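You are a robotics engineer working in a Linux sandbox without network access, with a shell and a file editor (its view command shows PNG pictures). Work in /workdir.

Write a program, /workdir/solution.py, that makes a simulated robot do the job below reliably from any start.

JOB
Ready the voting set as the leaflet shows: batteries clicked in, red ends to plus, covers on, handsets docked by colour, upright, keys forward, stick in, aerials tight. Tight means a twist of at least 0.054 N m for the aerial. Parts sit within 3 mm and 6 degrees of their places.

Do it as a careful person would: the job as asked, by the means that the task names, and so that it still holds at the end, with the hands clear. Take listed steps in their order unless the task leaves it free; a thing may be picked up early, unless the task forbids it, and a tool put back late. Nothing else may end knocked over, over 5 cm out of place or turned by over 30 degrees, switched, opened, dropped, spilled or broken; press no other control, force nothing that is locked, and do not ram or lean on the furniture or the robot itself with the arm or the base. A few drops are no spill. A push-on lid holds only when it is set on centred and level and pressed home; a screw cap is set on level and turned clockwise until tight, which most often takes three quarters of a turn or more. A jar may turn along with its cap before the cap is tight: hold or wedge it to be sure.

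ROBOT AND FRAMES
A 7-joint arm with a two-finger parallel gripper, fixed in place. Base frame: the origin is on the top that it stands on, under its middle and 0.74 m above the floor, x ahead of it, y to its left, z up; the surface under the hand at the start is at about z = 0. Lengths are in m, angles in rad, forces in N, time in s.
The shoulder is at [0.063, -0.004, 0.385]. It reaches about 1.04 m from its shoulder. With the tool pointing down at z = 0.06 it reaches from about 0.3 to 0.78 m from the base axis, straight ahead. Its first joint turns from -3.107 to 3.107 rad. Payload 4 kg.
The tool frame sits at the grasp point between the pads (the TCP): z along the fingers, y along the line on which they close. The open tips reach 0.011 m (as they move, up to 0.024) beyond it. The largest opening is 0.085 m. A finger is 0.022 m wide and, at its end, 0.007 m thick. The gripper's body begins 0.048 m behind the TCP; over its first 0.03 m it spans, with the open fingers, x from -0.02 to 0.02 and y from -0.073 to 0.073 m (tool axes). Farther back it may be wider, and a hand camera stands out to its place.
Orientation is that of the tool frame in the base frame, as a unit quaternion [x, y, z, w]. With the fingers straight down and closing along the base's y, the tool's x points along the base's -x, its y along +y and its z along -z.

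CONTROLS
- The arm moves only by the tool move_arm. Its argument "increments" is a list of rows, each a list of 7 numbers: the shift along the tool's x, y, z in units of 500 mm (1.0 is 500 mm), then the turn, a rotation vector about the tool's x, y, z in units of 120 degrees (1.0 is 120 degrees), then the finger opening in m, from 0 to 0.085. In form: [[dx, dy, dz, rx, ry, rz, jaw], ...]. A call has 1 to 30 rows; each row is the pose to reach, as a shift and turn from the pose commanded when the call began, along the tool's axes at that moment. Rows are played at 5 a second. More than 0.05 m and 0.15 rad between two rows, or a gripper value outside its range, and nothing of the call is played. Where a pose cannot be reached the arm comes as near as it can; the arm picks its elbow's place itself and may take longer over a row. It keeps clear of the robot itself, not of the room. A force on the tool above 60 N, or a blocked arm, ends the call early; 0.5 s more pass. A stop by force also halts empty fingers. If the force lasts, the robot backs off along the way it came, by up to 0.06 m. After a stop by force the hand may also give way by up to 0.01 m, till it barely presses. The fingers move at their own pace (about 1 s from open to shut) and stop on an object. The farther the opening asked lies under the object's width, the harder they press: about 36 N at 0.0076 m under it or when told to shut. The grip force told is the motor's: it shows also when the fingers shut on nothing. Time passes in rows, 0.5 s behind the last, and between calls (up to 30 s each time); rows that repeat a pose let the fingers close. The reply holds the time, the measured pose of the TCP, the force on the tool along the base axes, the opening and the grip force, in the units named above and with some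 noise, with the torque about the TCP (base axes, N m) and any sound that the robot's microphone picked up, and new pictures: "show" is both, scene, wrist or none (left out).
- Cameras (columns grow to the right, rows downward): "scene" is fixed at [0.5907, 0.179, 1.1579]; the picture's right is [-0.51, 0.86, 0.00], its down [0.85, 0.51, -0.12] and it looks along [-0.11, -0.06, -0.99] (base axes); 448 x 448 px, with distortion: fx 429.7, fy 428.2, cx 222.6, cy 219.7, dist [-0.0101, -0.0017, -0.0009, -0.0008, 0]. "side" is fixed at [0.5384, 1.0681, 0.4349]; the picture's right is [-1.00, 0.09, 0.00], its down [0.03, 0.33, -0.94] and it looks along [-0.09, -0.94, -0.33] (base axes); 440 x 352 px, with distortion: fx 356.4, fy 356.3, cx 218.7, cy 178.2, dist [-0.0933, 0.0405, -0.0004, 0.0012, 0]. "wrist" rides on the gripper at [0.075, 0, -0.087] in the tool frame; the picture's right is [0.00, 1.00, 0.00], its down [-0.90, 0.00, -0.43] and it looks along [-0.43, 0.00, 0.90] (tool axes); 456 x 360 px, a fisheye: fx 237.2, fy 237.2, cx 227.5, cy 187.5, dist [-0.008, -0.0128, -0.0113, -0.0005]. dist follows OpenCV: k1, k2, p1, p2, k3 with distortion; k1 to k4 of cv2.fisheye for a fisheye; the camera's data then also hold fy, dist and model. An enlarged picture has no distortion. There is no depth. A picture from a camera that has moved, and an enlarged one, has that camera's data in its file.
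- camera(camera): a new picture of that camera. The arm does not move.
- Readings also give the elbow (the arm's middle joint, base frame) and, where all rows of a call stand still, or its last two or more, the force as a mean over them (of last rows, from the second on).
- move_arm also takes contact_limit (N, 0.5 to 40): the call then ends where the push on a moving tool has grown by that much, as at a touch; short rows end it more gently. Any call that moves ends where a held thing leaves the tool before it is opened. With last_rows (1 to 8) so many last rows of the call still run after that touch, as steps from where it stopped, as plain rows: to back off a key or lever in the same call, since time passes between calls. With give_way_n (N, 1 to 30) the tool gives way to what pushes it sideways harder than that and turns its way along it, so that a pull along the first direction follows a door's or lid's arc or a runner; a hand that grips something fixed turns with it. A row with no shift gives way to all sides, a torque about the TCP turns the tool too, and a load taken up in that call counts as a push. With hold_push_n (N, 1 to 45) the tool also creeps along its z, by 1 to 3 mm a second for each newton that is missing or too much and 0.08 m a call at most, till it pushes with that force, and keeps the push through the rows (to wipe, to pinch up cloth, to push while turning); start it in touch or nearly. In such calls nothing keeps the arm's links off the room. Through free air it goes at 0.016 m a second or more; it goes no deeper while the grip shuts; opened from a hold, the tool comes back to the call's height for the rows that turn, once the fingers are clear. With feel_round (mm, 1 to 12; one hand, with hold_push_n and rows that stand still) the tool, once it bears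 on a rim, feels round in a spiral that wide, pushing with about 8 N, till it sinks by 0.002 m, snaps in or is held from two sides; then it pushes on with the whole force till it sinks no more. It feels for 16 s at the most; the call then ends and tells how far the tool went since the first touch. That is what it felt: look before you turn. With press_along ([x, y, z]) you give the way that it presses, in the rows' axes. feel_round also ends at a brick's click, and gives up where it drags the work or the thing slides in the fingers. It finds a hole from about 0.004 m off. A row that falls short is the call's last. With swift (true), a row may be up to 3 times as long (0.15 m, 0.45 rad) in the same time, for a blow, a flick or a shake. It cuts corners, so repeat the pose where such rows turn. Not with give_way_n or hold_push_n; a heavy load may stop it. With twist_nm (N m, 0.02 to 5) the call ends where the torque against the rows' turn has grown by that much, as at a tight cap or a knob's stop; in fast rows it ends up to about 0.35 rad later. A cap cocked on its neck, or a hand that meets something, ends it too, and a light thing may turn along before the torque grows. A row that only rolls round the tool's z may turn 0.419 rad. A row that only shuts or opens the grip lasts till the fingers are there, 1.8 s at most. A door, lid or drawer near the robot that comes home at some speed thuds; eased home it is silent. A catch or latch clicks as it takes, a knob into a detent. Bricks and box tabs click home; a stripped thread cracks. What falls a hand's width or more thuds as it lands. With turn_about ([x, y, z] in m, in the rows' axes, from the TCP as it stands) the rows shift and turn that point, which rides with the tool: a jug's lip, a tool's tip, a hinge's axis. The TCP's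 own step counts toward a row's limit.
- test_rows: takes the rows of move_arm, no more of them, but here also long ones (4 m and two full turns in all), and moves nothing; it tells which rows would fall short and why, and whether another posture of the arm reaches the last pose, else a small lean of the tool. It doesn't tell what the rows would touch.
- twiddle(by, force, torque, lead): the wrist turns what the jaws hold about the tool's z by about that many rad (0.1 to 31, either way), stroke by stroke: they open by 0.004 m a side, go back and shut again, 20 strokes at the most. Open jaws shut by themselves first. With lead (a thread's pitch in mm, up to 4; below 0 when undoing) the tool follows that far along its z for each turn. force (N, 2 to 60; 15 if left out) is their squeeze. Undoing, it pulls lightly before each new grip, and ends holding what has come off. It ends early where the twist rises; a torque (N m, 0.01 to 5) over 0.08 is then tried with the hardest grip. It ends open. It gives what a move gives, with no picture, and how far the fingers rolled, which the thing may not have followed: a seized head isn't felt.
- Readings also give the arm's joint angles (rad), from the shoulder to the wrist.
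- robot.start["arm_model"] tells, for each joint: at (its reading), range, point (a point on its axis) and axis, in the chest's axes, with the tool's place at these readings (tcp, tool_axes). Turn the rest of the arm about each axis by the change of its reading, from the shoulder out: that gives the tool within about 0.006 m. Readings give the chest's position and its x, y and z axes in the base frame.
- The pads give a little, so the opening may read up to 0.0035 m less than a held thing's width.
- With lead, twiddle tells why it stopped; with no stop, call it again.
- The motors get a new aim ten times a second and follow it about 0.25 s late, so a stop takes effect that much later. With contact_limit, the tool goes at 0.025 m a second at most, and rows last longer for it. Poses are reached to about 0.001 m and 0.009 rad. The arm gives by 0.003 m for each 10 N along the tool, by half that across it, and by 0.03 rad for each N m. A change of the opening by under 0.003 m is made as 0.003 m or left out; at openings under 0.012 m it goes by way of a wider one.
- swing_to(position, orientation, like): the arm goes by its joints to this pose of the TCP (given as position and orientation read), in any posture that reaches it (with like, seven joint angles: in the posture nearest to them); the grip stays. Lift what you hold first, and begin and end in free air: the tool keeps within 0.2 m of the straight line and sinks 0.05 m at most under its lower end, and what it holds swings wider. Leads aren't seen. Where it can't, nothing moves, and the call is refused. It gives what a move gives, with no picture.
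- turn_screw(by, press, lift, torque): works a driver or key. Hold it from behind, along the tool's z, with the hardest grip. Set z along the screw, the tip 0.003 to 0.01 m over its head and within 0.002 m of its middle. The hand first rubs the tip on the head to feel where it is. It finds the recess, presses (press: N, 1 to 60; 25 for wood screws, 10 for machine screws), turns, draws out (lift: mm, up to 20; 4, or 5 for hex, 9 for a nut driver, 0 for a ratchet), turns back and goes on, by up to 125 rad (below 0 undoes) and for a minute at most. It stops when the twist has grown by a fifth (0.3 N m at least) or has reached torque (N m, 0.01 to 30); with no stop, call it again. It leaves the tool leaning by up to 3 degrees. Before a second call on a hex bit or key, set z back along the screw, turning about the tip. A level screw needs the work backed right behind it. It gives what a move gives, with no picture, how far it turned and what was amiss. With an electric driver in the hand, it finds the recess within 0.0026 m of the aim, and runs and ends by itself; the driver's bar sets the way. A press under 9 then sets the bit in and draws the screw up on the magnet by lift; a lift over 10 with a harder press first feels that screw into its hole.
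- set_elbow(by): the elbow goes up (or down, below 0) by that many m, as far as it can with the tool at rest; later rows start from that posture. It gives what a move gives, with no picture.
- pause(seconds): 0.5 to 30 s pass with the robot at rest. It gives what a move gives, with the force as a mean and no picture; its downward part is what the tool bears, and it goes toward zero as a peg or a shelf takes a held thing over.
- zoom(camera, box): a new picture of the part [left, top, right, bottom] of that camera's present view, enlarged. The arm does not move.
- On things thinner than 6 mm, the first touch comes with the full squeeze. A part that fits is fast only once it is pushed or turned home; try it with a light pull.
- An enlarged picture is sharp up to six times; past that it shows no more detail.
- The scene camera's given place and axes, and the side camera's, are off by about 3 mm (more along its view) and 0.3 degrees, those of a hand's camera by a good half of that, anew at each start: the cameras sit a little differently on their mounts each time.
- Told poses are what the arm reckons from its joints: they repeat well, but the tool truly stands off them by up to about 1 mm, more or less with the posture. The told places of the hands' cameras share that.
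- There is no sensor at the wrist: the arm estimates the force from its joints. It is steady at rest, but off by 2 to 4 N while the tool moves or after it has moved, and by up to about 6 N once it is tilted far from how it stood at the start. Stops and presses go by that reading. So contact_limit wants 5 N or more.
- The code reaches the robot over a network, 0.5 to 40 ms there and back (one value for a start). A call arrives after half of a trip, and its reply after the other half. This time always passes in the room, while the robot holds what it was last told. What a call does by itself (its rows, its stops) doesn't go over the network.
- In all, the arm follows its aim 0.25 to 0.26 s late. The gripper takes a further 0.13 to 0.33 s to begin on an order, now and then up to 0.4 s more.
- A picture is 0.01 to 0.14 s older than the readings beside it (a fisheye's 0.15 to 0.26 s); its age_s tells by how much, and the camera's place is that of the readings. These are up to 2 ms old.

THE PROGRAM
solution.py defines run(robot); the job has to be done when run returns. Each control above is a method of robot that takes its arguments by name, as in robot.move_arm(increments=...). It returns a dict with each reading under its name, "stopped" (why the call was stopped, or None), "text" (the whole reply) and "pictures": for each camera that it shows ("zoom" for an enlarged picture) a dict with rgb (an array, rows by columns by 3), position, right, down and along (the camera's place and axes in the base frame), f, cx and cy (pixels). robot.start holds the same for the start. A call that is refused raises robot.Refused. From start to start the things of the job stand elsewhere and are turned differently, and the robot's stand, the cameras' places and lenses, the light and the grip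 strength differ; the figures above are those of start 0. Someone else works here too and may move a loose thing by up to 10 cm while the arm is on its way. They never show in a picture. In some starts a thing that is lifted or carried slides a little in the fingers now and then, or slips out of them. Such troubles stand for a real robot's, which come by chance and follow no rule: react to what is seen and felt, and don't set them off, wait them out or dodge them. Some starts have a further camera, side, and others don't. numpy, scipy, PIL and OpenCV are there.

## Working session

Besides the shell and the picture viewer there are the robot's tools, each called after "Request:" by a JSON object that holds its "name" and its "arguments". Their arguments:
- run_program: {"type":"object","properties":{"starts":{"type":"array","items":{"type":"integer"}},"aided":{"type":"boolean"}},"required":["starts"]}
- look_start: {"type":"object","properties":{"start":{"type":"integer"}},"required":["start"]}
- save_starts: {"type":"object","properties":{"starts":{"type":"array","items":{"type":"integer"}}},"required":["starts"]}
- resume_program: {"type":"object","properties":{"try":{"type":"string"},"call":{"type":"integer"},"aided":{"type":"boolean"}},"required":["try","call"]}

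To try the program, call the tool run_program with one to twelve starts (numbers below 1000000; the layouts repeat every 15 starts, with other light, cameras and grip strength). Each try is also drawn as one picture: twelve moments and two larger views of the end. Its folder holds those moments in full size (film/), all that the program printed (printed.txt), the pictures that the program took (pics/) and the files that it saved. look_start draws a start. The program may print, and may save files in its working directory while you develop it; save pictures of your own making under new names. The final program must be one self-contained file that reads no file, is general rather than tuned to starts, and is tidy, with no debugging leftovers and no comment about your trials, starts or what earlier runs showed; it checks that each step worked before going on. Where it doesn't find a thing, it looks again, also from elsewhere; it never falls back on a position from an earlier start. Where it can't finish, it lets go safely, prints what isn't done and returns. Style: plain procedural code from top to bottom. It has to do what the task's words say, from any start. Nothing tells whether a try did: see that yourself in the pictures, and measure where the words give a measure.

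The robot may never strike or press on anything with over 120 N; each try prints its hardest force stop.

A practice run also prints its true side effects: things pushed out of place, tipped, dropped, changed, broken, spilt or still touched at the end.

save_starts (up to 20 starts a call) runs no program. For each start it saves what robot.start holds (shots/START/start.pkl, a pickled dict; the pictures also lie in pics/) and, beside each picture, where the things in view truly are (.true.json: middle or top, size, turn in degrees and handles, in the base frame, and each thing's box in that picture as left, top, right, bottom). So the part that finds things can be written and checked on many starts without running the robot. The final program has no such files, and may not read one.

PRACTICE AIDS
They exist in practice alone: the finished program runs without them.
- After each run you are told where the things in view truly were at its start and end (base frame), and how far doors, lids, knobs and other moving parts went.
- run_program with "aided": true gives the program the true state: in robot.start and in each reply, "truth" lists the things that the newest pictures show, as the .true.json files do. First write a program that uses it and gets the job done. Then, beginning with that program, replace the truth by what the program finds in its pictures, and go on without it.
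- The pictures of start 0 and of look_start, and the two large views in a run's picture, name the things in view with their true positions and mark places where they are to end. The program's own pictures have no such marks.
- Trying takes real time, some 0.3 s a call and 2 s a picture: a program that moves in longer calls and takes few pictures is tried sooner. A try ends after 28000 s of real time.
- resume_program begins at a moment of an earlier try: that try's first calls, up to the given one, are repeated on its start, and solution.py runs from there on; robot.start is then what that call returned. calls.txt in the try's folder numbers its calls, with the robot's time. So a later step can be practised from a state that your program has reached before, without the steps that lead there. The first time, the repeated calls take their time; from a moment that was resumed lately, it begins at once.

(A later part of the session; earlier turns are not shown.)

```bash
cd /workdir/dev && cat p3_vision.py p4_space.py
```

```text
# ---------------------------------------------------------------- pictures

CAMERA_MOUNT = shift(0.0751, 0, -0.0867) @ turn(Y, -0.4446) @ turn(Z, 90 * DEG)
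WOOD = np.array([175.0, 155.0, 125.0])
HUES = {"orange": (23, 18), "green": (135, 56), "blue": (221, 31), "yellow": (51, 15), "red": (0, 15),
        "battery": (25, 44), "tan": (33, 16)}


def camera_pose(pic):
    return pose(np.stack([pic["right"], pic["down"], pic["along"]], 1), pic["position"])


def project(pic, points):
    x, y, z = apply(inverse(pic["pose"]), np.atleast_2d(points)).T
    d = pic.get("dist")
    if d is not None and pic["model"] == "fisheye":
        r = np.hypot(x, y) + 1e-12
        t = np.minimum(np.arctan2(r, z), 1.3)
        k = t * (1 + d[0] * t ** 2 + d[1] * t ** 4 + d[2] * t ** 6 + d[3] * t ** 8) / r
        u, v = x * k, y * k
    else:
        u, v = x / np.maximum(z, 0.005), y / np.maximum(z, 0.005)
        if d is not None:
            rr = np.minimum(u * u + v * v, 1.5)
            k = 1 + d[0] * rr + d[1] * rr ** 2 + d[4] * rr ** 3
            u, v = (u * k + 2 * d[2] * u * v + d[3] * (rr + 2 * u * u),
                    v * k + 2 * d[3] * u * v + d[2] * (rr + 2 * v * v))
    return np.stack([pic["cx"] + pic["f"] * u, pic["cy"] + pic.get("fy", pic["f"]) * v], 1)


def sample(image, uv):
    uv = uv.astype(np.float32)
    return cv2.remap(image, uv[..., 0], uv[..., 1], cv2.INTER_LINEAR, borderMode=cv2.BORDER_CONSTANT)


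def prepared(raw, gain=1.0, mount_error=LEVEL):
    """A picture with its camera's pose corrected and its colour cast taken out."""
    pic = dict(raw)
    pic["pose"] = camera_pose(raw) @ mount_error
    pic["image"] = cv2.GaussianBlur(raw["rgb"].astype(np.float32), (0, 0), 0.7) * np.float32(gain)
    pic["hsv"] = cv2.cvtColor(pic["image"] + 3, cv2.COLOR_RGB2HSV)
    pic["seen"] = np.ones(raw["rgb"].shape[:2], np.float32)
    pic["maps"] = {}
    return pic


def white_balance(rgb):
    """Gains that give the table, the commonest warm colour in view, its usual tone."""
    pixels = rgb.reshape(-1, 3)[::5].astype(float)
    warm = pixels[(pixels[:, 0] > 1.15 * pixels[:, 2]) & (pixels[:, 1] > 1.05 * pixels[:, 2]) & (pixels[:, 0] > 45)]
    return WOOD / np.median(warm, 0) if len(warm) > 100 else np.ones(3)


def within(values, low, high, soft):
    return np.clip(np.minimum(values - low, high - values) / soft + 0.5, 0, 1)


def likeness(pic, colour):
    """A map that falls off where this colour ends."""
    if colour not in pic["maps"]:
        hue, sat, value = cv2.split(pic["hsv"])
        if colour in HUES:
            middle, reach = HUES[colour]
            m = sat * within((hue - middle + 180) % 360 - 180, -reach, reach, 8) * np.clip(value / 25 - 0.6, 0, 1)
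        elif colour == "white":
            m = np.clip(1 - 2 * sat, 0, 1) * np.clip(value / 120, 0, 1)
        else:
            m = np.log(value + 10) * (0.5 if colour == "bright" else -0.5)
        pic["maps"][colour] = m.astype(np.float32)
    return pic["maps"][colour]


def disc(radius):
    return cv2.getStructuringElement(cv2.MORPH_ELLIPSE, (2 * radius + 1, 2 * radius + 1))


def presence(pic, colour):
    """A map from 0 to 1 of where the picture shows this colour."""
    if (colour, "is") not in pic["maps"]:
        hue, sat, value = cv2.split(pic["hsv"])
        if colour == "table":
            m = within(hue, 20, 58, 8) * within(sat, 0.16, 0.42, 0.04) * within(value, 60, 999, 20)
        elif colour == "tan":
            m = within(hue, 22, 42, 4) * within(sat, 0.37, 0.66, 0.08) * within(value, 45, 999, 20)
        elif colour == "white":
            m = within(sat, -1, 0.18, 0.06) * within(value, 90, 999, 30)
        elif colour == "dark":
            m = within(sat, -1, 0.42, 0.1) * within(value, -99, 105, 30)
        elif colour == "print":
            paper = cv2.morphologyEx(pic["image"][..., 2], cv2.MORPH_CLOSE, disc(12))
            marks = (pic["image"][..., 2] < 0.8 * paper) & (sat < 0.3) & (paper > 110) & (pic["seen"] > 0)
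            m = cv2.morphologyEx(marks.astype(np.uint8), cv2.MORPH_CLOSE, disc(28))
        else:
            m = within(likeness(pic, colour), {"green": 0.33, "blue": 0.42}.get(colour, 0.52), 9, 0.16)
        pic["maps"][colour, "is"] = m.astype(np.float32)
    return pic["maps"][colour, "is"]


def draw(pic, shape, grow=0.0):
    """The pixels that a shape (in the base frame) covers, grown by so many pixels."""
    mask = np.zeros(pic["image"].shape[:2], np.uint8)
    for points, r in shape:
        depth = np.linalg.norm(points.mean(0) - pic["pose"][:3, 3])
        hull = cv2.convexHull(np.round(np.clip(project(pic, points), -3000, 3000) * 8).astype(np.int32))
        cv2.fillConvexPoly(mask, hull, 1, shift=3)
        edge = int(round(2 * (grow + r * pic["f"] / depth)))
        if edge > 1:
            cv2.polylines(mask, [hull], True, 1, edge, shift=3)
    return mask


def outline(pic, shape, T):
    """Points on a shape's outline (in its own frame), their outward normals and rounding in pixels."""
    parts = placed(shape, T)
    found = []
    for k, ((own, r), (points, _)) in enumerate(zip(shape, parts)):
        uv = project(pic, points)
        ring = cv2.convexHull(uv.astype(np.float32), returnPoints=False).ravel()
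        a, b = ring, np.roll(ring, -1)
        step = uv[b] - uv[a]
        length = np.linalg.norm(step, axis=1) + 1e-9
        ends = np.cumsum(length)
        s = np.arange(1.0, ends[-1], max(2.0, ends[-1] / 160))
        i = np.searchsorted(ends, s)
        t = 1 - (ends[i] - s) / length[i]
        spots = own[a[i]] + t[:, None] * (own[b[i]] - own[a[i]])
        seen = apply(T, spots)
        at = project(pic, seen)
        normal = step[i, ::-1] * [1, -1] / length[i, None]
        normal *= np.sign(np.sum((at - uv[ring].mean(0)) * normal, 1))[:, None]
        bulge = r * pic["f"] / np.linalg.norm(seen - pic["pose"][:3, 3], axis=1)
        free = np.ones(len(s), bool)
        if len(shape) > 1 and len(s):
            others = draw(pic, parts[:k] + parts[k + 1:]).astype(np.float32)
            free = sample(others, (at + normal * (bulge[:, None] + 2.5))[None])[0] < 0.3
        found.append(np.column_stack([spots, normal, bulge])[free])
    found = np.vstack(found)
    return found[:, :3], found[:, 3:5], found[:, 5]


def find_edges(pic, colour, at, normal, reach):
    """How far along each normal the colour ends, and whether it clearly does."""
    s = np.arange(-reach - 2.0, reach + 2.01, 0.5)
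    line = at[:, None] + s[None, :, None] * normal[:, None]
    side = normal[:, None, ::-1] * [1, -1]
    m, rgb = (sum(sample(image, line + k * side) for k in (-1, 0, 1)) / 3
              for image in (likeness(pic, colour), pic["image"]))
    fall = np.maximum(m[:, :-8] - m[:, 8:], 0)
    contrast = np.linalg.norm(rgb[:, 3:-5] - rgb[:, 5:-3], axis=2)
    rows = np.arange(len(at))
    k = np.argmax(fall * np.sqrt(contrast) * (1 - 0.4 * (s[4:-4] / reach) ** 2), 1)
    near = np.clip(k[:, None] + np.arange(-2, 3), 0, fall.shape[1] - 1)
    k = np.clip(near[rows, np.argmax(contrast[rows[:, None], near], 1)], 1, fall.shape[1] - 2)
    a, b, c = (contrast[rows, k + j] for j in (-1, 0, 1))
    offset = s[4 + k] + 0.5 * np.clip(0.5 * (c - a) / np.maximum(2 * b - a - c, 1e-6), -1, 1)
    return offset, (fall[rows, k] > 0.08) & (b > 3)


def fit(pic, layers, T, slack, axes=LEVEL, reaches=(12, 7, 4, 2.5, 2)):
    """Moves a model until its outline lies on the picture's edges.

    layers lists (shape, colour); slack tells how far the pose may stray along and about the
    given axes. Returns the pose and the share of the visible outline that lies on edges.
    """
    axes = axes[:3, :3]
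    seen = np.pad(pic["seen"][5:-5, 5:-5], 5)
    slack = np.maximum(slack, 1e-7)
    total, share = np.zeros(6), 0.0
    for reach in reaches:
        found, count = [], 0
        for shape, colour in layers:
            spots, normal, bulge = outline(pic, shape, T)
            if len(spots) == 0:
                continue
            at = project(pic, apply(T, spots)) + normal * bulge[:, None]
            visible = sample(seen, at[None])[0] > 0.9
            offset, clear = find_edges(pic, colour, at, normal, reach)
            goal = np.sum(at * normal, 1) + offset - bulge
            found.append(np.column_stack([spots, normal, goal])[visible & clear])
            count += visible.sum()
        found = np.vstack(found) if found else np.zeros((0, 6))
        if len(found) < 12:
            return T, 0.0
        spots, normal, goal = found[:, :3], found[:, 3:5], found[:, 5]
        for scale in (reach / 2, reach / 3, reach / 4, reach / 4):
            points = apply(T, spots)
            at = project(pic, points)
            miss = goal - np.sum(at * normal, 1)
            slope = np.stack([np.sum((project(pic, points + 1e-5 * e) - at) * normal, 1) / 1e-5 for e in np.eye(3)], 1)
            J = np.hstack([slope @ axes, np.cross(points - T[:3, 3], slope) @ axes]) * slack
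            w = 0.5 / (1 + (miss / scale) ** 2) ** 2
            step = np.linalg.solve(J.T @ (J * w[:, None]) + np.eye(6), J.T @ (w * miss) - total / slack) * slack
            total += step
            T = pose(turn(axes @ step[3:])[:3, :3] @ T[:3, :3], T[:3, 3] + axes @ step[:3])
        share = np.sum(np.abs(miss) < 1.2) / max(count, 30)
    return T, share


def hide(pic, shape, grow=3):
    """Marks what a shape (in the base frame) covers as not to be looked at."""
    pic["seen"] = pic["seen"] * (1 - draw(pic, shape, grow))


def level_of(pic, image, points):
    """The mean of a map over the last but one axis of the points, as far as they are seen, and the seen share."""
    uv = project(pic, points.reshape(-1, 3)).reshape(-1, points.shape[-2], 2)
    seen = sample(pic["seen"], uv)
    mean = np.sum(sample(image, uv) * seen, 1) / np.maximum(seen.sum(1), 1)
    return mean.reshape(points.shape[:-2]), seen.mean(1).reshape(points.shape[:-2])


def probes(kind, colour, rest):
    """Where a thing resting at the origin shows which colour, and the rings round it that do not."""
    x, y, z = np.abs(rest[:3, :3]) @ HALF[kind]
    inside = [(rectangle(x - min(0.003, x / 2), y - min(0.003, y / 2), 2 * z), colour)]
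    rings = [rectangle(x + 0.006, y + 0.006, level) for level in (0, 2 * z)]
    if kind == "battery":
        inside = [(grid(range(-21, 12, 4), (-4, 0, 4), (11,)) * MM, "yellow"),
                  (grid((17, 20), (-3, 3), (11,)) * MM, "red")]
    elif kind == "leaflet":
        inside = [(apply(SHEET, grid(range(-180, 181, 40), range(-130, 131, 37), (0,)) * MM), colour)]
        rings = [apply(SHEET, rectangle(0.215, 0.162, 0, 60))]
    elif kind in ("stick", "aerial") and z > y and z > x:
        inside = [(grid((-2 * MM, 2 * MM), (0,), np.linspace(0.7 * z, 1.9 * z, 8)), colour)]
        rings = [rectangle(x + 0.006, y + 0.006, level, 16) for level in (0.6 * z, 2 * z)]
    return inside, rings


def match(pic, colour, inside, rings, spots, yaw):
    """How well the picture shows a thing, given by its probes, at each spot."""
    levels = [level_of(pic, presence(pic, c), spots[:, None] + apply(turn(Z, yaw), points)) for points, c in inside]
    beyond = []
    for ring in rings:
        uv = project(pic, (spots[:, None] + apply(turn(Z, yaw), ring)).reshape(-1, 3)).reshape(len(spots), -1, 2)
        beyond.append(sample(presence(pic, colour), uv) * sample(pic["seen"], uv))
    return np.mean([level * np.minimum(1, seen / 0.7) for level, seen in levels], 0) - np.min(beyond, 0).mean(1)


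def search(pic, kind, colour, rest, spots):
    """The pose, near one of the spots, in which a resting thing suits the picture best, and how well."""
    inside, rings = probes(kind, colour, rest)
    points, step = inside[0][0], search_step(kind)
    yaws = np.linspace(-np.pi, np.pi, int(5 * np.abs(points[:, :2]).max() / step) + 8, endpoint=False)
    cloud = np.array([apply(turn(Z, 2.4 * k), point) for k, point in enumerate(points[:32])])
    hint = np.concatenate([np.prod(level_of(pic, presence(pic, colour), part[:, None] + cloud), 0)
                           for part in np.array_split(spots, len(spots) // 20000 + 1)])
    spots = spots[np.argsort(-hint)[:min(2000, np.sum(hint > 0.08))]]
    best, score = None, 0.0
    for _ in range(3 if len(spots) else 0):
        for yaw in yaws:
            value = match(pic, colour, inside, rings, spots, yaw)
            if kind == "leaflet":
                value -= spots @ turn(Z, yaw)[:3, 1] < 0.1
            if value.max() > score:
                best, score = (spots[value.argmax()], yaw), value.max()
        if best is None:
            break
        step /= 2.5
        spots = best[0] + grid(range(-2, 3), range(-2, 3), (0,)) * step
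        yaws = best[1] + np.arange(-2, 3) * (yaws[1] - yaws[0]) / 2.5
    return (None, 0.0) if best is None else (resting(kind, rest, *best[0], best[1]), score)


def search_step(kind):
    return float(np.clip(0.25 * np.sort(HALF[kind])[1], 0.004, 0.015))


def resting(kind, rest, x, y, floor, yaw):
    return flat(x, y, floor + np.abs(rest[2, :3]) @ HALF[kind], yaw) @ rest


# ---------------------------------------------------------------- room to move

STAND = [(shift(0.0175, 0.0415, 0.0825), (0.104, 0.173, 0.018)), (shift(0.06, 0, 0.25), (0.05, 0.05, 0.17)),
         (shift(-0.05, 0.17, 0.4), (0.025, 0.025, 0.3))]
STAND += [(flat(0, 0, 0.03, k * 45 * DEG), (0.111, 0.046, 0.035)) for k in range(4)]


def obstacles(skip=()):
    """Boxes, as pose and half size, round the robot's stand, the things and the wall behind the leaflet."""
    boxes = list(STAND)
    for name, thing in world.items():
        if name in skip or thing["pose"] is None:
            continue
        if name == "leaflet":
            boxes += [(thing["pose"] @ SHEET @ shift(z=-0.03), (0.215, 0.162, 0.035)),
                      (thing["pose"] @ shift(0, 0.39, 0.7), (1.5, 0.2, 0.7))]
        elif thing["kind"] == "aerial":
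            boxes += [(thing["pose"], (0.004, 0.004, 0.0455)), (thing["pose"] @ shift(z=-0.015), (0.006, 0.006, 0.03))]
        elif thing["on"] not in names("handset"):
            boxes.append((thing["pose"], HALF[thing["kind"]]))
    return boxes


def hand_balls(width):
    """Balls (x, y, z, radius) that fill the hand and wrist, in the tool frame."""
    tip, y = tip_reach(width) / MM, width / 2 / MM
    balls = [(0, s, -68, 22) for s in (-18, 0, 18)] + [(62, s, -160, 26) for s in (-28, 0, 28)]
    balls += [(0, 0, -108, 41), (0, 0, -135, 44), (81, 0, -100, 26), (55, 0, -118, 15), (-48, 0, -105, 26)]
    balls += [(0, 0, z, 52) for z in (-165, -205, -245, -285)]
    for side in (1, -1):
        balls += [(x, side * (y + 3.3), tip - z, 3.5) for x in (-7.5, 0, 7.5) for z in (3.5, 10, 18, 30)]
        balls += [(x, side * (y + 8.5), tip - z, 5) for x in (-3.5, 3.5) for z in (7, 16, 28)]
        knuckle, root = np.array([y + 19, tip - 48]), np.array([47 + y / 3, -85])
        for s, z in (knuckle - [12, -2], knuckle, (knuckle + root) / 2, root):
            balls += [(x, side * s, z, 11) for x in (-8, 8)]
    return np.array(balls) * MM


def thing_balls(kind, T=LEVEL):
    r = min(0.005, HALF[kind].min())
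    spans = [np.linspace(r - half, half - r, int(np.ceil((half - r) / 0.007)) + 1) for half in HALF[kind]]
    centres = apply(T, grid(*spans))
    return np.column_stack([centres, np.full(len(centres), r)])


def distance(centres, radii, boxes):
    """For each row of balls, how near it comes to a box."""
    nearest = np.full(len(centres), 1.0)
    for T, half in boxes:
        d = np.abs((centres - T[:3, 3]) @ T[:3, :3]) - half
        d = np.linalg.norm(np.maximum(d, 0), axis=2) + np.minimum(d.max(2), 0) - radii
        nearest = np.minimum(nearest, d.min(1))
    return nearest


def carried(tools, balls):
    tools = np.reshape(tools, (-1, 4, 4))
    return np.einsum("nij,mj->nmi", tools[:, :3, :3], balls[:, :3]) + tools[:, None, :3, 3]


def room(tools, balls, boxes):
    return distance(carried(tools, balls), balls[:, 3], boxes)


def height(tools, balls):
    return (carried(tools, balls)[..., 2] - balls[:, 3]).min(1)


def arm_room(q, boxes):
    """How near the forearm comes to a box."""
    points = forward(q)[1]
    share = np.linspace(0, 1, 9)[:, None]
    return distance(points[:, None, 3] * (1 - share) + points[:, None, 5] * share, 0.06, boxes)


def load_balls():
    """The hand as it is now, with what it holds."""
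    balls = hand_balls(max(bot["width"], bot["jaw"]))
    return np.vstack([balls, thing_balls(world[bot["holds"]]["kind"], bot["held"])]) if bot["holds"] else balls


def clear_way(q0, q1):
    """Postures through which the arm gets from q0 to q1, raised at the shoulder as far as needed."""
    balls, boxes = load_balls(), obstacles(family(bot["holds"]))
    shoulder = np.eye(7)[1]
    best, most = None, -1.0
    for lift, ramp in [(0, 0.5)] + list(itertools.product((0.1, 0.2, 0.35, 0.55, 0.8, 1.1), (0.2, 0))):
        stops = [q0, q0 + ramp * (q1 - q0) - lift * shoulder, q1 - ramp * (q1 - q0) - lift * shoulder, q1]
        stops = stops if lift else [q0, q1]
        q = np.vstack([np.linspace(a, b, int(np.abs((b - a) * [4, 4, 3, 3, 2, 2, 1]).max() / 0.1) + 2)
                       for a, b in zip(stops, stops[1:])])
        tools = forward(q)[0]
        free = np.min([room(tools, balls, boxes), height(tools, balls), arm_room(q, boxes)], 0)
        travelled = np.cumsum(np.r_[0, np.linalg.norm(np.diff(tools[:, :3, 3], axis=0), axis=1)])
        wanted = np.min([free[0] + travelled / 8, free[-1] + (travelled[-1] - travelled) / 8], 0)
        spare = (free - np.minimum(0.8 * wanted, 0.025) + 0.001).min()
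        if spare > 0:
            return stops[1:]
        if spare > most and free.min() > 0.003:
            best, most = stops[1:], spare
    return best


# ---------------------------------------------------------------- moving

def trouble(why):
    raise RuntimeError(why)


def note(reply, still=False):
    """Keeps the readings of a reply."""
    bot.update(tool=pose(Rotation.from_quat(reply["orientation"]).as_matrix(), reply["position"]),
               joints=np.array(reply["joint angles"]), width=reply["width"], force=np.array(reply["force"]),
               stopped=reply["stopped"], still=still)
    bot["snaps"] += any(word in line for line in reply["text"].splitlines() if line.startswith("heard")
                        for word in ("snap", "click"))
    if bot["holds"]:
        put(bot["holds"], bot["tool"] @ bot["held"])
    return reply


def check_hold():
    """Raises trouble if what was held has left the fingers."""
    name = bot["holds"]
    if name and bot["width"] < bot["held width"] - 0.003:
        world[name].update(pose=None, fell=True)
        bot["holds"] = None
        trouble(f"the {name} slipped out of the fingers")


def play(steps, **options):
    """Plays steps in the tool frame as rows; tells whether they were stopped."""
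    rows = [[float(v) for v in (*step[:3, 3] / 0.5, *rotvec(step) / (120 * DEG), bot["jaw"])] for step in steps]
    note(bot["robot"].move_arm(increments=rows, **options))
    if bot["stopped"] and bot["holds"]:
        stopped = bot["stopped"]
        note(bot["robot"].pause(seconds=1.0), still=True)
        bot["stopped"] = stopped
    check_hold()
    return bool(bot["stopped"])


def glide(goal, stride=0.03, **options):
    """Moves the tool in a straight line; tells whether it was stopped on the way."""
    while True:
        step = inverse(bot["tool"]) @ goal
        length, angle = gap(LEVEL, step)
        count = int(max(1, np.ceil(length / stride), np.ceil(angle / 0.12)))
        stopped = play([between(LEVEL, step, k / count) for k in range(1, min(count, 30) + 1)], **options)
        if stopped or count <= 30:
            return stopped


def nudge(v, **options):
    return glide(moved(bot["tool"], v), **options)


def approach(goal):
    """Goes slowly to a pose that should be free, and backs off if it is not."""
    start = bot["tool"]
    if glide(goal, stride=0.005, contact_limit=8):
        glide(start)
        trouble("the hand met something on its way")


def settle(goal, point=(0, 0, 0)):
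    """Brings a point of the tool frame as near to its goal as steps of 1 mm and half a degree allow."""
    for _ in range(4):
        error = inverse(bot["tool"]) @ goal
        options = []
        for extra in grid((0, -1, 1), (0, -1, 1), (0,)):
            angles = (np.round(rotvec(error) / (0.5 * DEG) * 0.85) + extra) * 0.5 * DEG
            way = apply(error, point) - apply(turn(angles), point)
            step = np.round(way / MM * 0.9) * MM
            cost = np.hypot(np.linalg.norm((way - step)[:2]), 0.025 * np.linalg.norm(angles - rotvec(error)))
            options.append((cost + 0.00005 * (step.any() or angles.any()), step, angles))
        _, step, angles = min(options, key=lambda option: option[0])
        if not step.any() and not angles.any():
            return
        play([shift(*step) @ turn(angles)] * 2)


def set_jaw(width):
    if abs(width - bot["jaw"]) > 0.002:
        bot["jaw"] = float(np.clip(width, 0, 0.085))
        play([LEVEL])


def rest():
    if not bot["still"]:
        note(bot["robot"].pause(seconds=0.5), still=True)
        check_hold()


def travel(goal, q=None):
    """Swings the arm to a pose in free air, round what is in the way."""
    if q is None:
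        (q,), (cost,) = postures([goal])
        if cost == np.inf:
            trouble("a place is out of reach")
    stops = clear_way(bot["joints"], q)
    if stops is None:
        trouble("there is no clear way for the arm")
    for stop in stops:
        parts = int(np.abs((stop - bot["joints"]) * [1, 1, 0.7, 0.7, 0.5, 0.5, 0]).max() / 0.9) + 1
        for like in np.linspace(bot["joints"], stop, parts + 1)[1:]:
            T = goal if np.allclose(like, q) else forward(like[None])[0][0]
            note(bot["robot"].swing_to(position=T[:3, 3].tolist(), like=like.tolist(),
                                       orientation=Rotation.from_matrix(T[:3, :3]).as_quat().tolist()))
            if bot["stopped"]:
                rest()
                trouble("the arm was stopped in a swing")
            check_hold()
```

```bash
cd /workdir/dev && cat p5_plans.py p6_looking.py
```

```text
# ---------------------------------------------------------------- keeping track

def add(name, kind, colour=None):
    world[name] = dict(kind=kind, colour=colour, pose=None, last=None, on=None, home=False, fell=False)


def put(name, T, on=None):
    """Records where a thing is and what carries it; what it carries itself goes along."""
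    world[name].update(pose=T, last=T, on=on, seat=inverse(world[on]["pose"]) @ T if on else None)
    for other, thing in world.items():
        if thing["on"] == name:
            put(other, T @ thing["seat"], name)


def family(name):
    return [name] + [member for other in world if name and world[other]["on"] == name for member in family(other)]


def names(kind):
    return [name for name, thing in world.items() if thing["kind"] == kind]


def extent(name):
    """The heights of a thing's lowest and highest point."""
    T = world[name]["pose"]
    half = np.abs(T[2, :3]) @ HALF[world[name]["kind"]]
    return T[2, 3] - half, T[2, 3] + half


def stands(name):
    return abs(world[name]["pose"][2, np.argmax(HALF[world[name]["kind"]])]) > 0.9


# ---------------------------------------------------------------- choosing grasps and places

GRIP_DEPTHS = {"handset": (0.025, 0.014), "cover": (0.02,), "stick": (0.022, 0.015), "aerial": (0.028,),
               "battery": (0.02,)}


def grasps(name):
    """Ways to take a thing as it rests, each with the tool's pose, the width gripped and a cost."""
    T, kind = world[name]["pose"], world[name]["kind"]
    half, up = HALF[kind], np.argmax(np.abs(T[2, :3]))
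    bottom, top = extent(name)
    sides = [(np.arctan2(T[1, k], T[0, k]), 2 * half[k], half[3 - up - k]) for k in range(3) if k != up]
    if kind in ("aerial", "battery") and stands(name):
        sides = [(a * DEG, 0.011 if kind == "aerial" else 0.014, 0) for a in range(0, 180, 15)]
    found = []
    for (across, width, length), side in itertools.product(sides, (90 * DEG, -90 * DEG)):
        if width > 0.07:
            continue
        spare = length - 0.016
        offsets = (0, spare, -spare) if spare > 0.005 else (0,)
        pitches = np.array((0, 15, -15, 30, -30, 45, -45, 57, -57)) * DEG
        for offset, pitch, depth in itertools.product(offsets, pitches, GRIP_DEPTHS[kind]):
            anchor = apply(flat(*T[:2, 3], top - depth + 0.008, across + side), (offset, 0, 0))
            tool = hand_down(anchor, across + side, pitch) @ shift(z=0.008 - tip_reach(width))
            lowest = apply(tool, pad(width, 1)[0])[:, 2].min()
            tool[2, 3] += max(0, bottom + (0.0043 if top - bottom > 0.012 else 0.003) - lowest)
            cost = abs(pitch) + 0.3 * bool(offset) + 0.6 * (depth < GRIP_DEPTHS[kind][0])
            cost += 0.6 * (kind == "battery" and width > 0.02) + 0.2 * (width > 0.06)
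            found.append(dict(tool=tool, width=width, pitch=pitch, offset=offset, cost=cost))
    return found


def passable(paths, balls, boxes):
    """For rows of tool poses to be passed in a straight line: the posture at the first, and a cost."""
    paths = np.array(paths)
    steps = np.concatenate([paths[:, :-1] * (1 - t) + paths[:, 1:] * t for t in np.linspace(0, 1, 4)], 1)
    free = room(steps, balls, boxes).reshape(len(paths), -1).min(1)
    large = balls[balls[:, 3] > 0.01]
    free = np.minimum(free, height(steps, large).reshape(len(paths), -1).min(1) - 0.003)
    first, cost = np.zeros((len(paths), 7)), np.where(free > 0.0015, 100 * np.maximum(0.008 - free, 0), np.inf)
    i = np.flatnonzero(cost < np.inf)
    if len(i):
        first[i], effort = postures(paths[i, 0])
        q = first[i]
        for k in range(paths.shape[1]):
            q, reached = solve(paths[i, k], q)
            effort = np.where(reached & (arm_room(q, boxes) > 0.005), np.maximum(effort, strain(q)), np.inf)
        cost[i] += effort
    return first, cost


def way_out(name, grasp, boxes):
    """Shifts that lift a gripped thing clear: straight up, or first out from under the robot's stand."""
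    back = -unit(grasp["tool"][:3, 2] * [1, 1, 0]) * (grasp["pitch"] != 0)
    hand, load = hand_balls(grasp["width"]), thing_balls(world[name]["kind"], grasp["held"])
    around = obstacles(family(name) + [world[name]["on"]])
    for way in [[0.06 * Z]] + [[z * Z, z * Z + 0.06 * back, 0.06 * Z + 0.08 * back] for z in (0.03, 0.012)]:
        stops = [moved(grasp["tool"], v) for v in way]
        tools = [between(a, b, t) for a, b in zip([grasp["tool"]] + stops, stops) for t in (0.34, 0.67, 1)]
        if room(tools, hand, boxes).min() > 0.001 and room(tools[1:], load, around).min() > 0.002:
            if solve(stops[-1:], grasp["q"][None])[1][0]:
                return way
    return None


def open_grasps(name, options, boxes):
    """Those of the grasps that the arm can get to and lift the thing from, the easiest first."""
    thing, found = world[name], []
    core = [(thing["pose"], HALF[thing["kind"]] - 0.004)]
    for width in {option["width"] for option in options}:
        batch = [option for option in options if option["width"] == width]
        paths = [[option["tool"] @ shift(z=-0.055), option["tool"]] for option in batch]
        openings = (width + 0.016, width + 0.008)
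        firsts, costs = zip(*[passable(paths, hand_balls(opening), boxes + core) for opening in openings])
        costs = np.array(costs) + [[0], [0.4]]
        for i, (option, k) in enumerate(zip(batch, costs.argmin(0))):
            if costs[k, i] < np.inf:
                cost = option["cost"] + costs[k, i] + 0.1 * np.abs(firsts[k][i] - bot["joints"]).max()
                found.append(dict(option, opening=openings[k], hover=paths[i][0], q=firsts[k][i], cost=cost,
                                  held=inverse(option["tool"]) @ thing["pose"]))
    found = [dict(grasp, way=way_out(name, grasp, boxes)) for grasp in sorted(found, key=lambda g: g["cost"])[:40]]
    return [grasp for grasp in found if grasp["way"]]


def best_pair(options, goals, boxes, rise):
    """The cheapest of the grasps together with one of the goals (pose, cost) that it can bring the thing to."""
    best = None
    for width in {option["width"] for option in options}:
        pairs = [(option, goal, extra) for option in options if option["width"] == width for goal, extra in goals]
        tools = [goal @ inverse(option["held"]) for option, goal, _ in pairs]
        pairs = [(*pair, tool) for pair, tool in zip(pairs, tools) if tool[2, 2] < -0.45]
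        if not pairs:
            continue
        first, cost = passable([[moved(pair[3], rise * Z), pair[3]] for pair in pairs], hand_balls(width + 0.008), boxes)
        for (option, goal, extra, tool), q, c in zip(pairs, first, cost):
            c += option["cost"] + extra + 0.08 * np.abs(q - option["q"]).max()
            if c < (best["total"] if best else np.inf):
                best = dict(option, goal=goal, goal_q=q, total=c)
    return best


def free_spots(name):
    """Places on the table with room round them for a thing, the handiest first."""
    radius = np.sort(HALF[world[name]["kind"]])[2]
    spots = bot["table"]
    reach = np.linalg.norm(spots[:, :2] - bot["points"][1, :2], axis=1)
    spots, reach = spots[(reach > 0.32) & (reach < 0.66)], reach[(reach > 0.32) & (reach < 0.66)]
    free = distance(spots[:, None] + np.outer((0.005, 0.07), Z), radius, obstacles(family(name)))
    near = np.linalg.norm(spots - world[name]["pose"][:3, 3], axis=1)
    cost = 40 * np.maximum(0.06 - free, 0) + 8 * np.maximum(np.abs(reach - 0.48) - 0.08, 0) + near
    chosen = []
    for spot in spots[np.argsort(cost)[:200]][free[np.argsort(cost)[:200]] > 0.015]:
        if all(np.linalg.norm(spot - other) > 0.06 for other in chosen):
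            chosen.append(spot)
    return chosen[:8]


def plan_aside(name, options, rests):
    """A grasp and a free place at which to set the thing down in one of the given attitudes."""
    kind, boxes = world[name]["kind"], obstacles(family(name))
    for spot in free_spots(name) if options else ():
        goals = [(resting(kind, rest, *spot, yaw * DEG), 0) for rest in rests for yaw in range(0, 360, 30)]
        tilts = [[(rest @ inverse(option["held"]))[2, 2] for rest in rests] for option in options]
        usable = [option for option, tilt in zip(options, tilts) if min(tilt) < -0.45]
        plan = best_pair(usable[:10], goals, boxes, 0.06)
        if plan:
            return plan
    return None


def attitude(T):
    """How a thing in this pose rests, apart from its place and heading."""
    if T is None:
        return LEVEL
    k = np.argmax(np.abs(T[2, :3]))
    up, ahead = np.eye(3)[k] * np.sign(T[2, k]), np.eye(3)[(k + 1) % 3]
    return pose(np.array([ahead, np.cross(up, ahead), up]))


# ---------------------------------------------------------------- finding things

SURE = {"leaflet": 0.55, "dock": 0.7, "handset": 0.68, "cover": 0.72, "battery": 0.55, "rack": 0.45, "holder": 0.42,
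        "stick": 0.55, "aerial": 0.55}
CLOSE_REACHES = (20, 12, 7, 4, 2.5, 2)


def shape_of(name):
    thing = world[name]
    is_open = thing["kind"] == "handset" and not world[f"{thing['colour']} cover"]["home"]
    return SHAPES["open handset" if is_open else thing["kind"]]


def body_of(name):
    return placed(shape_of(name), world[name]["pose"])


def layers_of(name):
    layers = [(shape_of(name), PAINT.get(world[name]["kind"], world[name]["colour"]))]
    return layers + [(DOCK_MARKS, "bright"), (DOCK_SLOTS, "dark")] if name == "dock" else layers


def robot_shape(q):
    """The outline of the arm in a posture, and of its stand."""
    (tool,), (points,), _ = forward(q[None])
    shape = [(points[[1, 3]], 0.06), (points[[3, 5]], 0.06), (np.array([points[5], apply(tool, -0.1 * Z)]), 0.052)]
    shape += placed(fingers(bot["width"]) + [box(30, 105, -50, 50, -185, -80), box(-70, -30, -20, 20, -130, -80)], tool)
    return shape + [(apply(T, grid((-1, 1), (-1, 1), (-1, 1)) * half), 0.0) for T, half in STAND[:3]]


def scene_picture(raw):
    pic = prepared(raw)
    pic["pose"] = moved(pic["pose"], bot["scene error"])
    hide(pic, robot_shape(bot["joints"]), 2)
    return pic


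def hand_picture(raw):
    pic = prepared(raw, bot["gain"], bot["mount error"])
    if raw.get("model") == "fisheye":
        rows, columns = np.indices(pic["seen"].shape)
        pic["seen"] *= np.hypot(columns - pic["cx"], rows - pic["cy"]) < 0.97 * pic["f"]
    hide(pic, placed(fingers(bot["width"]), bot["tool"]), 4)
    return pic


def wide_view():
    rest()
    return hand_picture(bot["robot"].camera(camera="wrist")["pictures"]["wrist"])


def close_up(points):
    """An enlarged picture of these points from the hand's camera."""
    rest()
    view = dict(bot["robot"].start["pictures"]["wrist"], pose=bot["tool"] @ CAMERA_MOUNT)
    uv = project(view, points)
    middle, half = (uv.min(0) + uv.max(0)) / 2, np.clip(np.ptp(uv, axis=0).max() / 2 + 14, 30, 150)
    size = np.array(view["rgb"].shape[1::-1])
    middle = np.clip(middle, half, size - half)
    frame = [int(v) for v in (*(middle - half), *(middle + half))]
    return hand_picture(bot["robot"].zoom(camera="wrist", box=frame)["pictures"]["zoom"])


def from_above(pics):
    """Joins pictures taken from one point into an evenly lit view of the table from straight above."""
    eye, pitch = pics[0]["pose"][:3, 3], 0.0015
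    xs, ys = np.meshgrid(np.arange(-0.3, 1.1, pitch), np.arange(0.8, -0.8, -pitch))
    ground = np.column_stack([xs.ravel(), ys.ravel(), np.zeros(xs.size)])
    total, cover, seen = 0, 0, 0
    for pic in pics:
        uv = project(pic, ground).reshape(*xs.shape, 2)
        total = total + sample(pic["rgb"].astype(np.float32), uv)
        cover = cover + sample(np.ones_like(pic["seen"]), uv)
        seen = seen + sample(pic["seen"], uv)
    rgb = total / np.maximum(cover, 0.01)[..., None]
    view = dict(position=eye, right=X, down=-Y, along=-Z, f=eye[2] / pitch, rgb=rgb,
                cx=(eye[0] + 0.3) / pitch, cy=(0.8 - eye[1]) / pitch)
    gain = white_balance(rgb * (seen > 0.99)[..., None])
    wood = presence(prepared(view, gain), "table") * (seen > 0.99)
    light, weight = (cv2.GaussianBlur(cv2.resize(m, None, fx=0.1, fy=0.1, interpolation=cv2.INTER_AREA), (0, 0), 3)
                     for m in (rgb * np.float32(gain) * wood[..., None], wood))
    light = cv2.resize((light + 0.01 * WOOD) / (weight[..., None] + 0.01), rgb.shape[1::-1])
    pic = prepared(view, gain * WOOD / light)
    pic["seen"] = (seen > 0.99).astype(np.float32)
    pic["table"] = np.zeros_like(pic["seen"])
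    wood = cv2.morphologyEx((wood > 0.5).astype(np.uint8), cv2.MORPH_OPEN, disc(4))
    count, labels, stats, _ = cv2.connectedComponentsWithStats(wood)
    if count > 1:
        large = 1 + np.flatnonzero(stats[1:, 4] > 0.1 * stats[1:, 4].max())
        cv2.fillConvexPoly(pic["table"], cv2.convexHull(cv2.findNonZero(np.isin(labels, large).astype(np.uint8))), 1)
    return pic


def spots_on(pic, mask, step):
    """Points of the table's plane, a step apart, that a mask of the picture covers."""
    xs, ys = np.arange(-0.25, 1.05, step), np.arange(-0.75, 0.75, step)
    spots = grid(xs, ys, (0,))
    return spots[sample(mask, project(pic, spots).reshape(len(xs), len(ys), 2)).ravel() > 0.5]


def spots_round(T, floor, radius, step):
    span = np.arange(-radius, radius + 1e-6, step)
    return grid(span + T[0, 3], span + T[1, 3], (floor,))


def shade(pic, name):
    """A copy of the picture without what stands in front of a thing or could be taken for it."""
    pic, thing = dict(pic), world[name]
    eye = pic["pose"][:3, 3]
    targets = apply(thing["pose"], grid((-1, 0, 1), (-1, 0, 1), (-1, 0, 1)) * HALF[thing["kind"]])
    rays = (eye + np.linspace(0.2, 0.96, 30)[:, None, None] * (targets - eye)).reshape(1, -1, 3)
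    for other, near in world.items():
        if other in (name, thing["on"], "leaflet") or near["pose"] is None or near["on"] in names("handset"):
            continue
        if np.min(apply(inverse(pic["pose"]), body_of(other)[0][0])[:, 2]) < 0.01:
            continue
        if near["colour"] == thing["colour"] or distance(rays, 0.002, [(near["pose"], HALF[near["kind"]])])[0] < 0:
            hide(pic, body_of(other), 3)
    return pic


def find(pic, name, spots, rests, reaches=(4, 2.5, 2)):
    """Where, among the spots, the picture shows a thing in one of these attitudes; None if nowhere."""
    thing = world[name]
    kind = thing["kind"]
    T, score = max((search(pic, kind, thing["colour"], rest, spots) for rest in rests), key=lambda found: found[1])
    if score < SURE[kind]:
        return None
    if kind == "leaflet":
        return fit(pic, layers_of(name), T, (0.02, 0.02, 0, 0, 0, 0.1), reaches=(16, 10, 6, 3))[0]
    T = fit(pic, layers_of(name)[:1], T, (0.005, 0.005, 0, 0, 0, 0.1), reaches=reaches)[0]
    twin = pose(turn(Z, np.pi)[:3, :3] @ T[:3, :3], T[:3, 3])
    if kind == "dock":
        return max(T, twin, key=lambda D: stripes(pic, D).max(1).sum())
    if kind in ("battery", "aerial") or thing["last"] is None:
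        return T
    return min(T, twin, key=lambda option: gap(option, thing["last"])[1])


def stripes(pic, dock):
    """How much of each colour (rows) shows on the stripe before each slot (columns)."""
    points = np.array([apply(dock, grid(np.arange(-18, 19, 6) + x, (-46, -42), (22,)) * MM) for x in SLOTS])
    return np.array([level_of(pic, presence(pic, colour), points)[0] for colour in COLOURS])


def spot(pic, wanted):
    """Looks for the wanted things in a view from above; returns those that it does not show."""
    for name, thing in world.items():
        if thing["pose"] is not None and not any(name in family(other) for other in wanted):
            hide(pic, body_of(name))
    missing = []
    for name in wanted:
        thing = world[name]
        spots = spots_on(pic, pic["table"], search_step(thing["kind"]))
        T = find(pic, name, spots, RESTS.get(thing["kind"], [LEVEL]) if thing["fell"] else [attitude(thing["last"])])
        if T is None:
            missing.append(name)
            continue
        if name == "dock" and "slots" not in bot:
            levels = stripes(pic, T)
            order = max(itertools.permutations(range(3)), key=lambda order: levels[range(3), order].sum())
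            bot["slots"] = {colour: SLOTS[k] * MM for colour, k in zip(COLOURS, order)}
        if name == "holder" and thing["last"] is None:
            thing["pose"] = T
            put("stick", T @ shift(0, 0, 0.024), "holder")
            for aerial, x in zip(names("aerial"), (-0.05, 0.05)):
                put(aerial, T @ shift(x, 0, 0.0385), "holder")
        put(name, T)
        for member in family(name):
            hide(pic, body_of(member))
    return missing


def park(points):
    """Lifts the arm to where it hides the fewest of these points from the scene camera."""
    view = prepared(bot["robot"].start["pictures"]["scene"])
    uv = project(view, points)[None]
    goals = [flat(0.06, 0, 0, a) @ hand_down((0.32, 0, 0.45), 0) for a in np.arange(-120, 121, 15) * DEG]
    q, cost = postures(goals)
    cost += [np.mean(sample(draw(view, robot_shape(posture)), uv)) * 100 for posture in q]
    k = np.argmin(cost + 1.5 * np.abs(q[:, 0] - bot["joints"][0]))
    travel(goals[k], q[k])
    rest()


def scene_view():
    rows, columns = bot["robot"].start["pictures"]["scene"]["rgb"].shape[:2]
    tiles = [[x, y, x + columns // 2 + 4, y + rows // 2 + 4] for x in (0, columns // 2 - 4) for y in (0, rows // 2 - 4)]
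    return from_above([scene_picture(bot["robot"].zoom(camera="scene", box=tile)["pictures"]["zoom"]) for tile in tiles])


def survey():
    """Finds all that stands on its own: with the scene camera and the arm aside, then from the hand."""
    wanted = [name for name, thing in world.items() if thing["on"] is None and name != bot["holds"]
              and (thing["last"] is not None or thing["kind"] not in ("stick", "aerial"))
              and (name != "leaflet" or thing["pose"] is None)]
    unseen = bot["table"]
    for _ in range(2):
        park(unseen)
        pic = scene_view()
        inner = spots_on(pic, cv2.erode(pic["table"], disc(50)), 0.02)
        bot["table"] = np.unique(np.vstack([bot["table"], inner]), axis=0)
        unseen = np.vstack([bot["table"][:1], spots_on(pic, pic["table"] * (1 - pic["seen"]), 0.02)])
        wanted = spot(pic, wanted)
        if not wanted:
            return
    views = [flat(0.06, 0, 0, a) @ hand_down((r, 0, 0.26), 0, pitch)
             for a in np.arange(-100, 101, 40) * DEG for r, pitch in ((0.34, 0), (0.66, 25 * DEG))]
    last = world[wanted[0]]["last"]
    for view in sorted(views, key=lambda T: gap(T, bot["tool"] if last is None else last)[0]):
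        (q,), (cost,) = passable([[view, view]], hand_balls(0.085) + [0, 0, 0, 0.03], obstacles())
        if wanted and cost < np.inf and np.linalg.norm(bot["table"][:, :2] - view[:2, 3], axis=1).min() < 0.1:
            travel(view, q)
            wanted = spot(from_above([wide_view()]), wanted)
    for name in wanted:
        world[name]["pose"] = None


def look_around():
    """Checks that the things near the hand are where they were, and follows any that has been moved."""
    wide = wide_view()
    for name, thing in world.items():
        if thing["pose"] is None or thing["on"] or name in (bot["holds"], "leaflet"):
            continue
        T, kind = thing["pose"], thing["kind"]
        if distance(bot["tool"][None, None, :3, 3], 0, [(T, HALF[kind])])[0] > 0.2:
            continue
        pic, floor, how = shade(wide, name), extent(name)[0], attitude(T)
        top = apply(T @ inverse(how), grid((-0.6, 0, 0.6), (-0.6, 0, 0.6), (0.5,)) * (np.abs(how[:3, :3]) @ HALF[kind]))
        (bare,), (seen,) = level_of(pic, presence(pic, "table"), top[None])
        if seen < 0.6:
            continue
        step = search_step(kind)
        found = find(pic, name, spots_round(T, floor, 3 * step, step), [how], (6, 4, 2.5, 2))
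        if found is None and bare > 0.5 and kind not in ("rack", "holder"):
            found = find(pic, name, spots_round(T, 0, 0.12, step), [how], (6, 4, 2.5, 2))
            if found is None:
                thing["pose"] = None
                trouble(f"the {name} is no longer where it was")
        if found is not None:
            put(name, found)


def top_mark(pic, name, T):
    """How clearly a handset in this pose shows the marks that tell its top end."""
    def strongest(colour, xs, ys, z):
        points = np.array([apply(T, grid((x,), ys, (z,)) * MM) for x in xs])
        levels, seen = level_of(pic, likeness(pic, colour), points)
        return levels.max() if seen.min() > 0.3 else np.nan

    cells = [world[other] for other in family(name) if world[other]["kind"] == "battery"]
    if apply(inverse(T), pic["pose"][:3, 3])[2] < 0:
        return strongest("dark", (-30, -29), (-19, 19), -11.5) + strongest("dark", (54, 55), (-19, 19), -11.5)
    if world[f"{world[name]['colour']} cover"]["home"]:
        return sum(strongest("dark", x + np.arange(-1, 1.1, 0.2), range(-20, 21, 2), 11.5) for x in (-30.2, 36.2))
    if cells:
        return strongest("red", (21, 23), [cell["seat"][1, 3] / MM + y for cell in cells for y in (-2, 0, 2)], 6.5)
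    return strongest("bright", np.arange(13, 15.7, 0.4), (-11.8, -11, -7, -6.2, 6.2, 7, 11, 11.8), -6.5)


def locate(name, near=None):
    """Measures a resting thing, or the part of it near a point, in an enlarged picture."""
    thing = world[name]
    if thing["pose"] is None:
        trouble(f"the {name} has not been found")
    points = np.vstack([part for part, _ in body_of(name)])
    if near is not None:
        points = apply(thing["pose"], np.clip(apply(inverse(thing["pose"]), near) + grid((-0.07, 0.07), (-0.07, 0.07), (0,)),
                                              -HALF[thing["kind"]], HALF[thing["kind"]]))
    pic = shade(close_up(points), name)
    lean = 0.02 * (thing["kind"] == "aerial" and stands(name))
    T, share = fit(pic, layers_of(name), thing["pose"], (0.004, 0.004, 0.0006, lean, lean, 0.05), reaches=CLOSE_REACHES)
    if share < 0.35:
        trouble(f"the {name} does not show clearly")
    if thing["kind"] == "handset":
        twin = T @ turn(Z, np.pi)
        lead = top_mark(pic, name, T) - top_mark(pic, name, twin)
        if abs(lead) > 0.05:
            thing["top known"] = True
        if lead < -0.05:
            T = fit(pic, layers_of(name), twin, (0.002, 0.002, 0.0003, 0, 0, 0.02))[0]
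    put(name, T, thing["on"])
    return pic


def regard():
    """Measures how the held thing sits between the pads, in which it can slide and pivot."""
    name = bot["holds"]
    pic = shade(close_up(np.vstack([part for part, _ in body_of(name)])), name)
    slack = (0.004, 0.0003, 0.002, 0.004, 0.12, 0.004)
    T, share = fit(pic, layers_of(name), world[name]["pose"], slack, bot["tool"], (30,) + CLOSE_REACHES)
    if share < 0.35:
        trouble(f"the {name} has moved in the fingers")
    bot["held"] = inverse(bot["tool"]) @ T
    put(name, T)


def calibrate():
    """Over bare table, takes the hand camera's colour cast and, from the finger pads, its true seat."""
    spots = free_spots("stick")
    if not spots:
        trouble("there is no free place on the table")
    travel(hand_down(spots[0] + 0.15 * Z, np.arctan2(spots[0][1], spots[0][0] - 0.06)))
    set_jaw(0.085)
    bot["gain"] = white_balance(wide_view()["rgb"])
    pads, eye = [pad(bot["width"], 1), pad(bot["width"], -1)], CAMERA_MOUNT[:3, 3]
    pic = close_up(apply(bot["tool"], np.vstack([points for points, _ in pads])))
    pic.update(pose=CAMERA_MOUNT, seen=np.ones_like(pic["seen"]))
    hide(pic, finger_backs(bot["width"]), 4)
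    T, share = fit(pic, [(placed(pads, shift(*-eye)), "dark")], shift(*eye), [0.003] * 3 + [0.005] * 3,
                   reaches=CLOSE_REACHES)
    if share > 0.4:
        bot["mount error"] = inverse(CAMERA_MOUNT) @ inverse(T @ shift(*-eye)) @ CAMERA_MOUNT


def align_scene():
    """Takes the scene camera's error from where the hand's camera finds the dock."""
    before = world["dock"]["pose"]
    views = [before @ hand_down((0, 0, 0.25), a * 90 * DEG, 15 * DEG) for a in range(4)]
    q, cost = passable([[view, view] for view in views], hand_balls(0.085) + [0, 0, 0, 0.01], obstacles())
    if cost.min() < np.inf:
        travel(views[cost.argmin()], q[cost.argmin()])
        pic = wide_view()
        T = find(pic, "dock", spots_round(before, 0, 0.03, 0.015), [LEVEL], (6, 4, 2.5, 2))
        if T is not None and gap(T, before)[0] < 0.025:
            bot["scene error"] = T[:3, 3] - before[:3, 3]
            for name, thing in world.items():
                if thing["on"] is None and thing["pose"] is not None:
                    put(name, moved(thing["pose"], bot["scene error"]))
```

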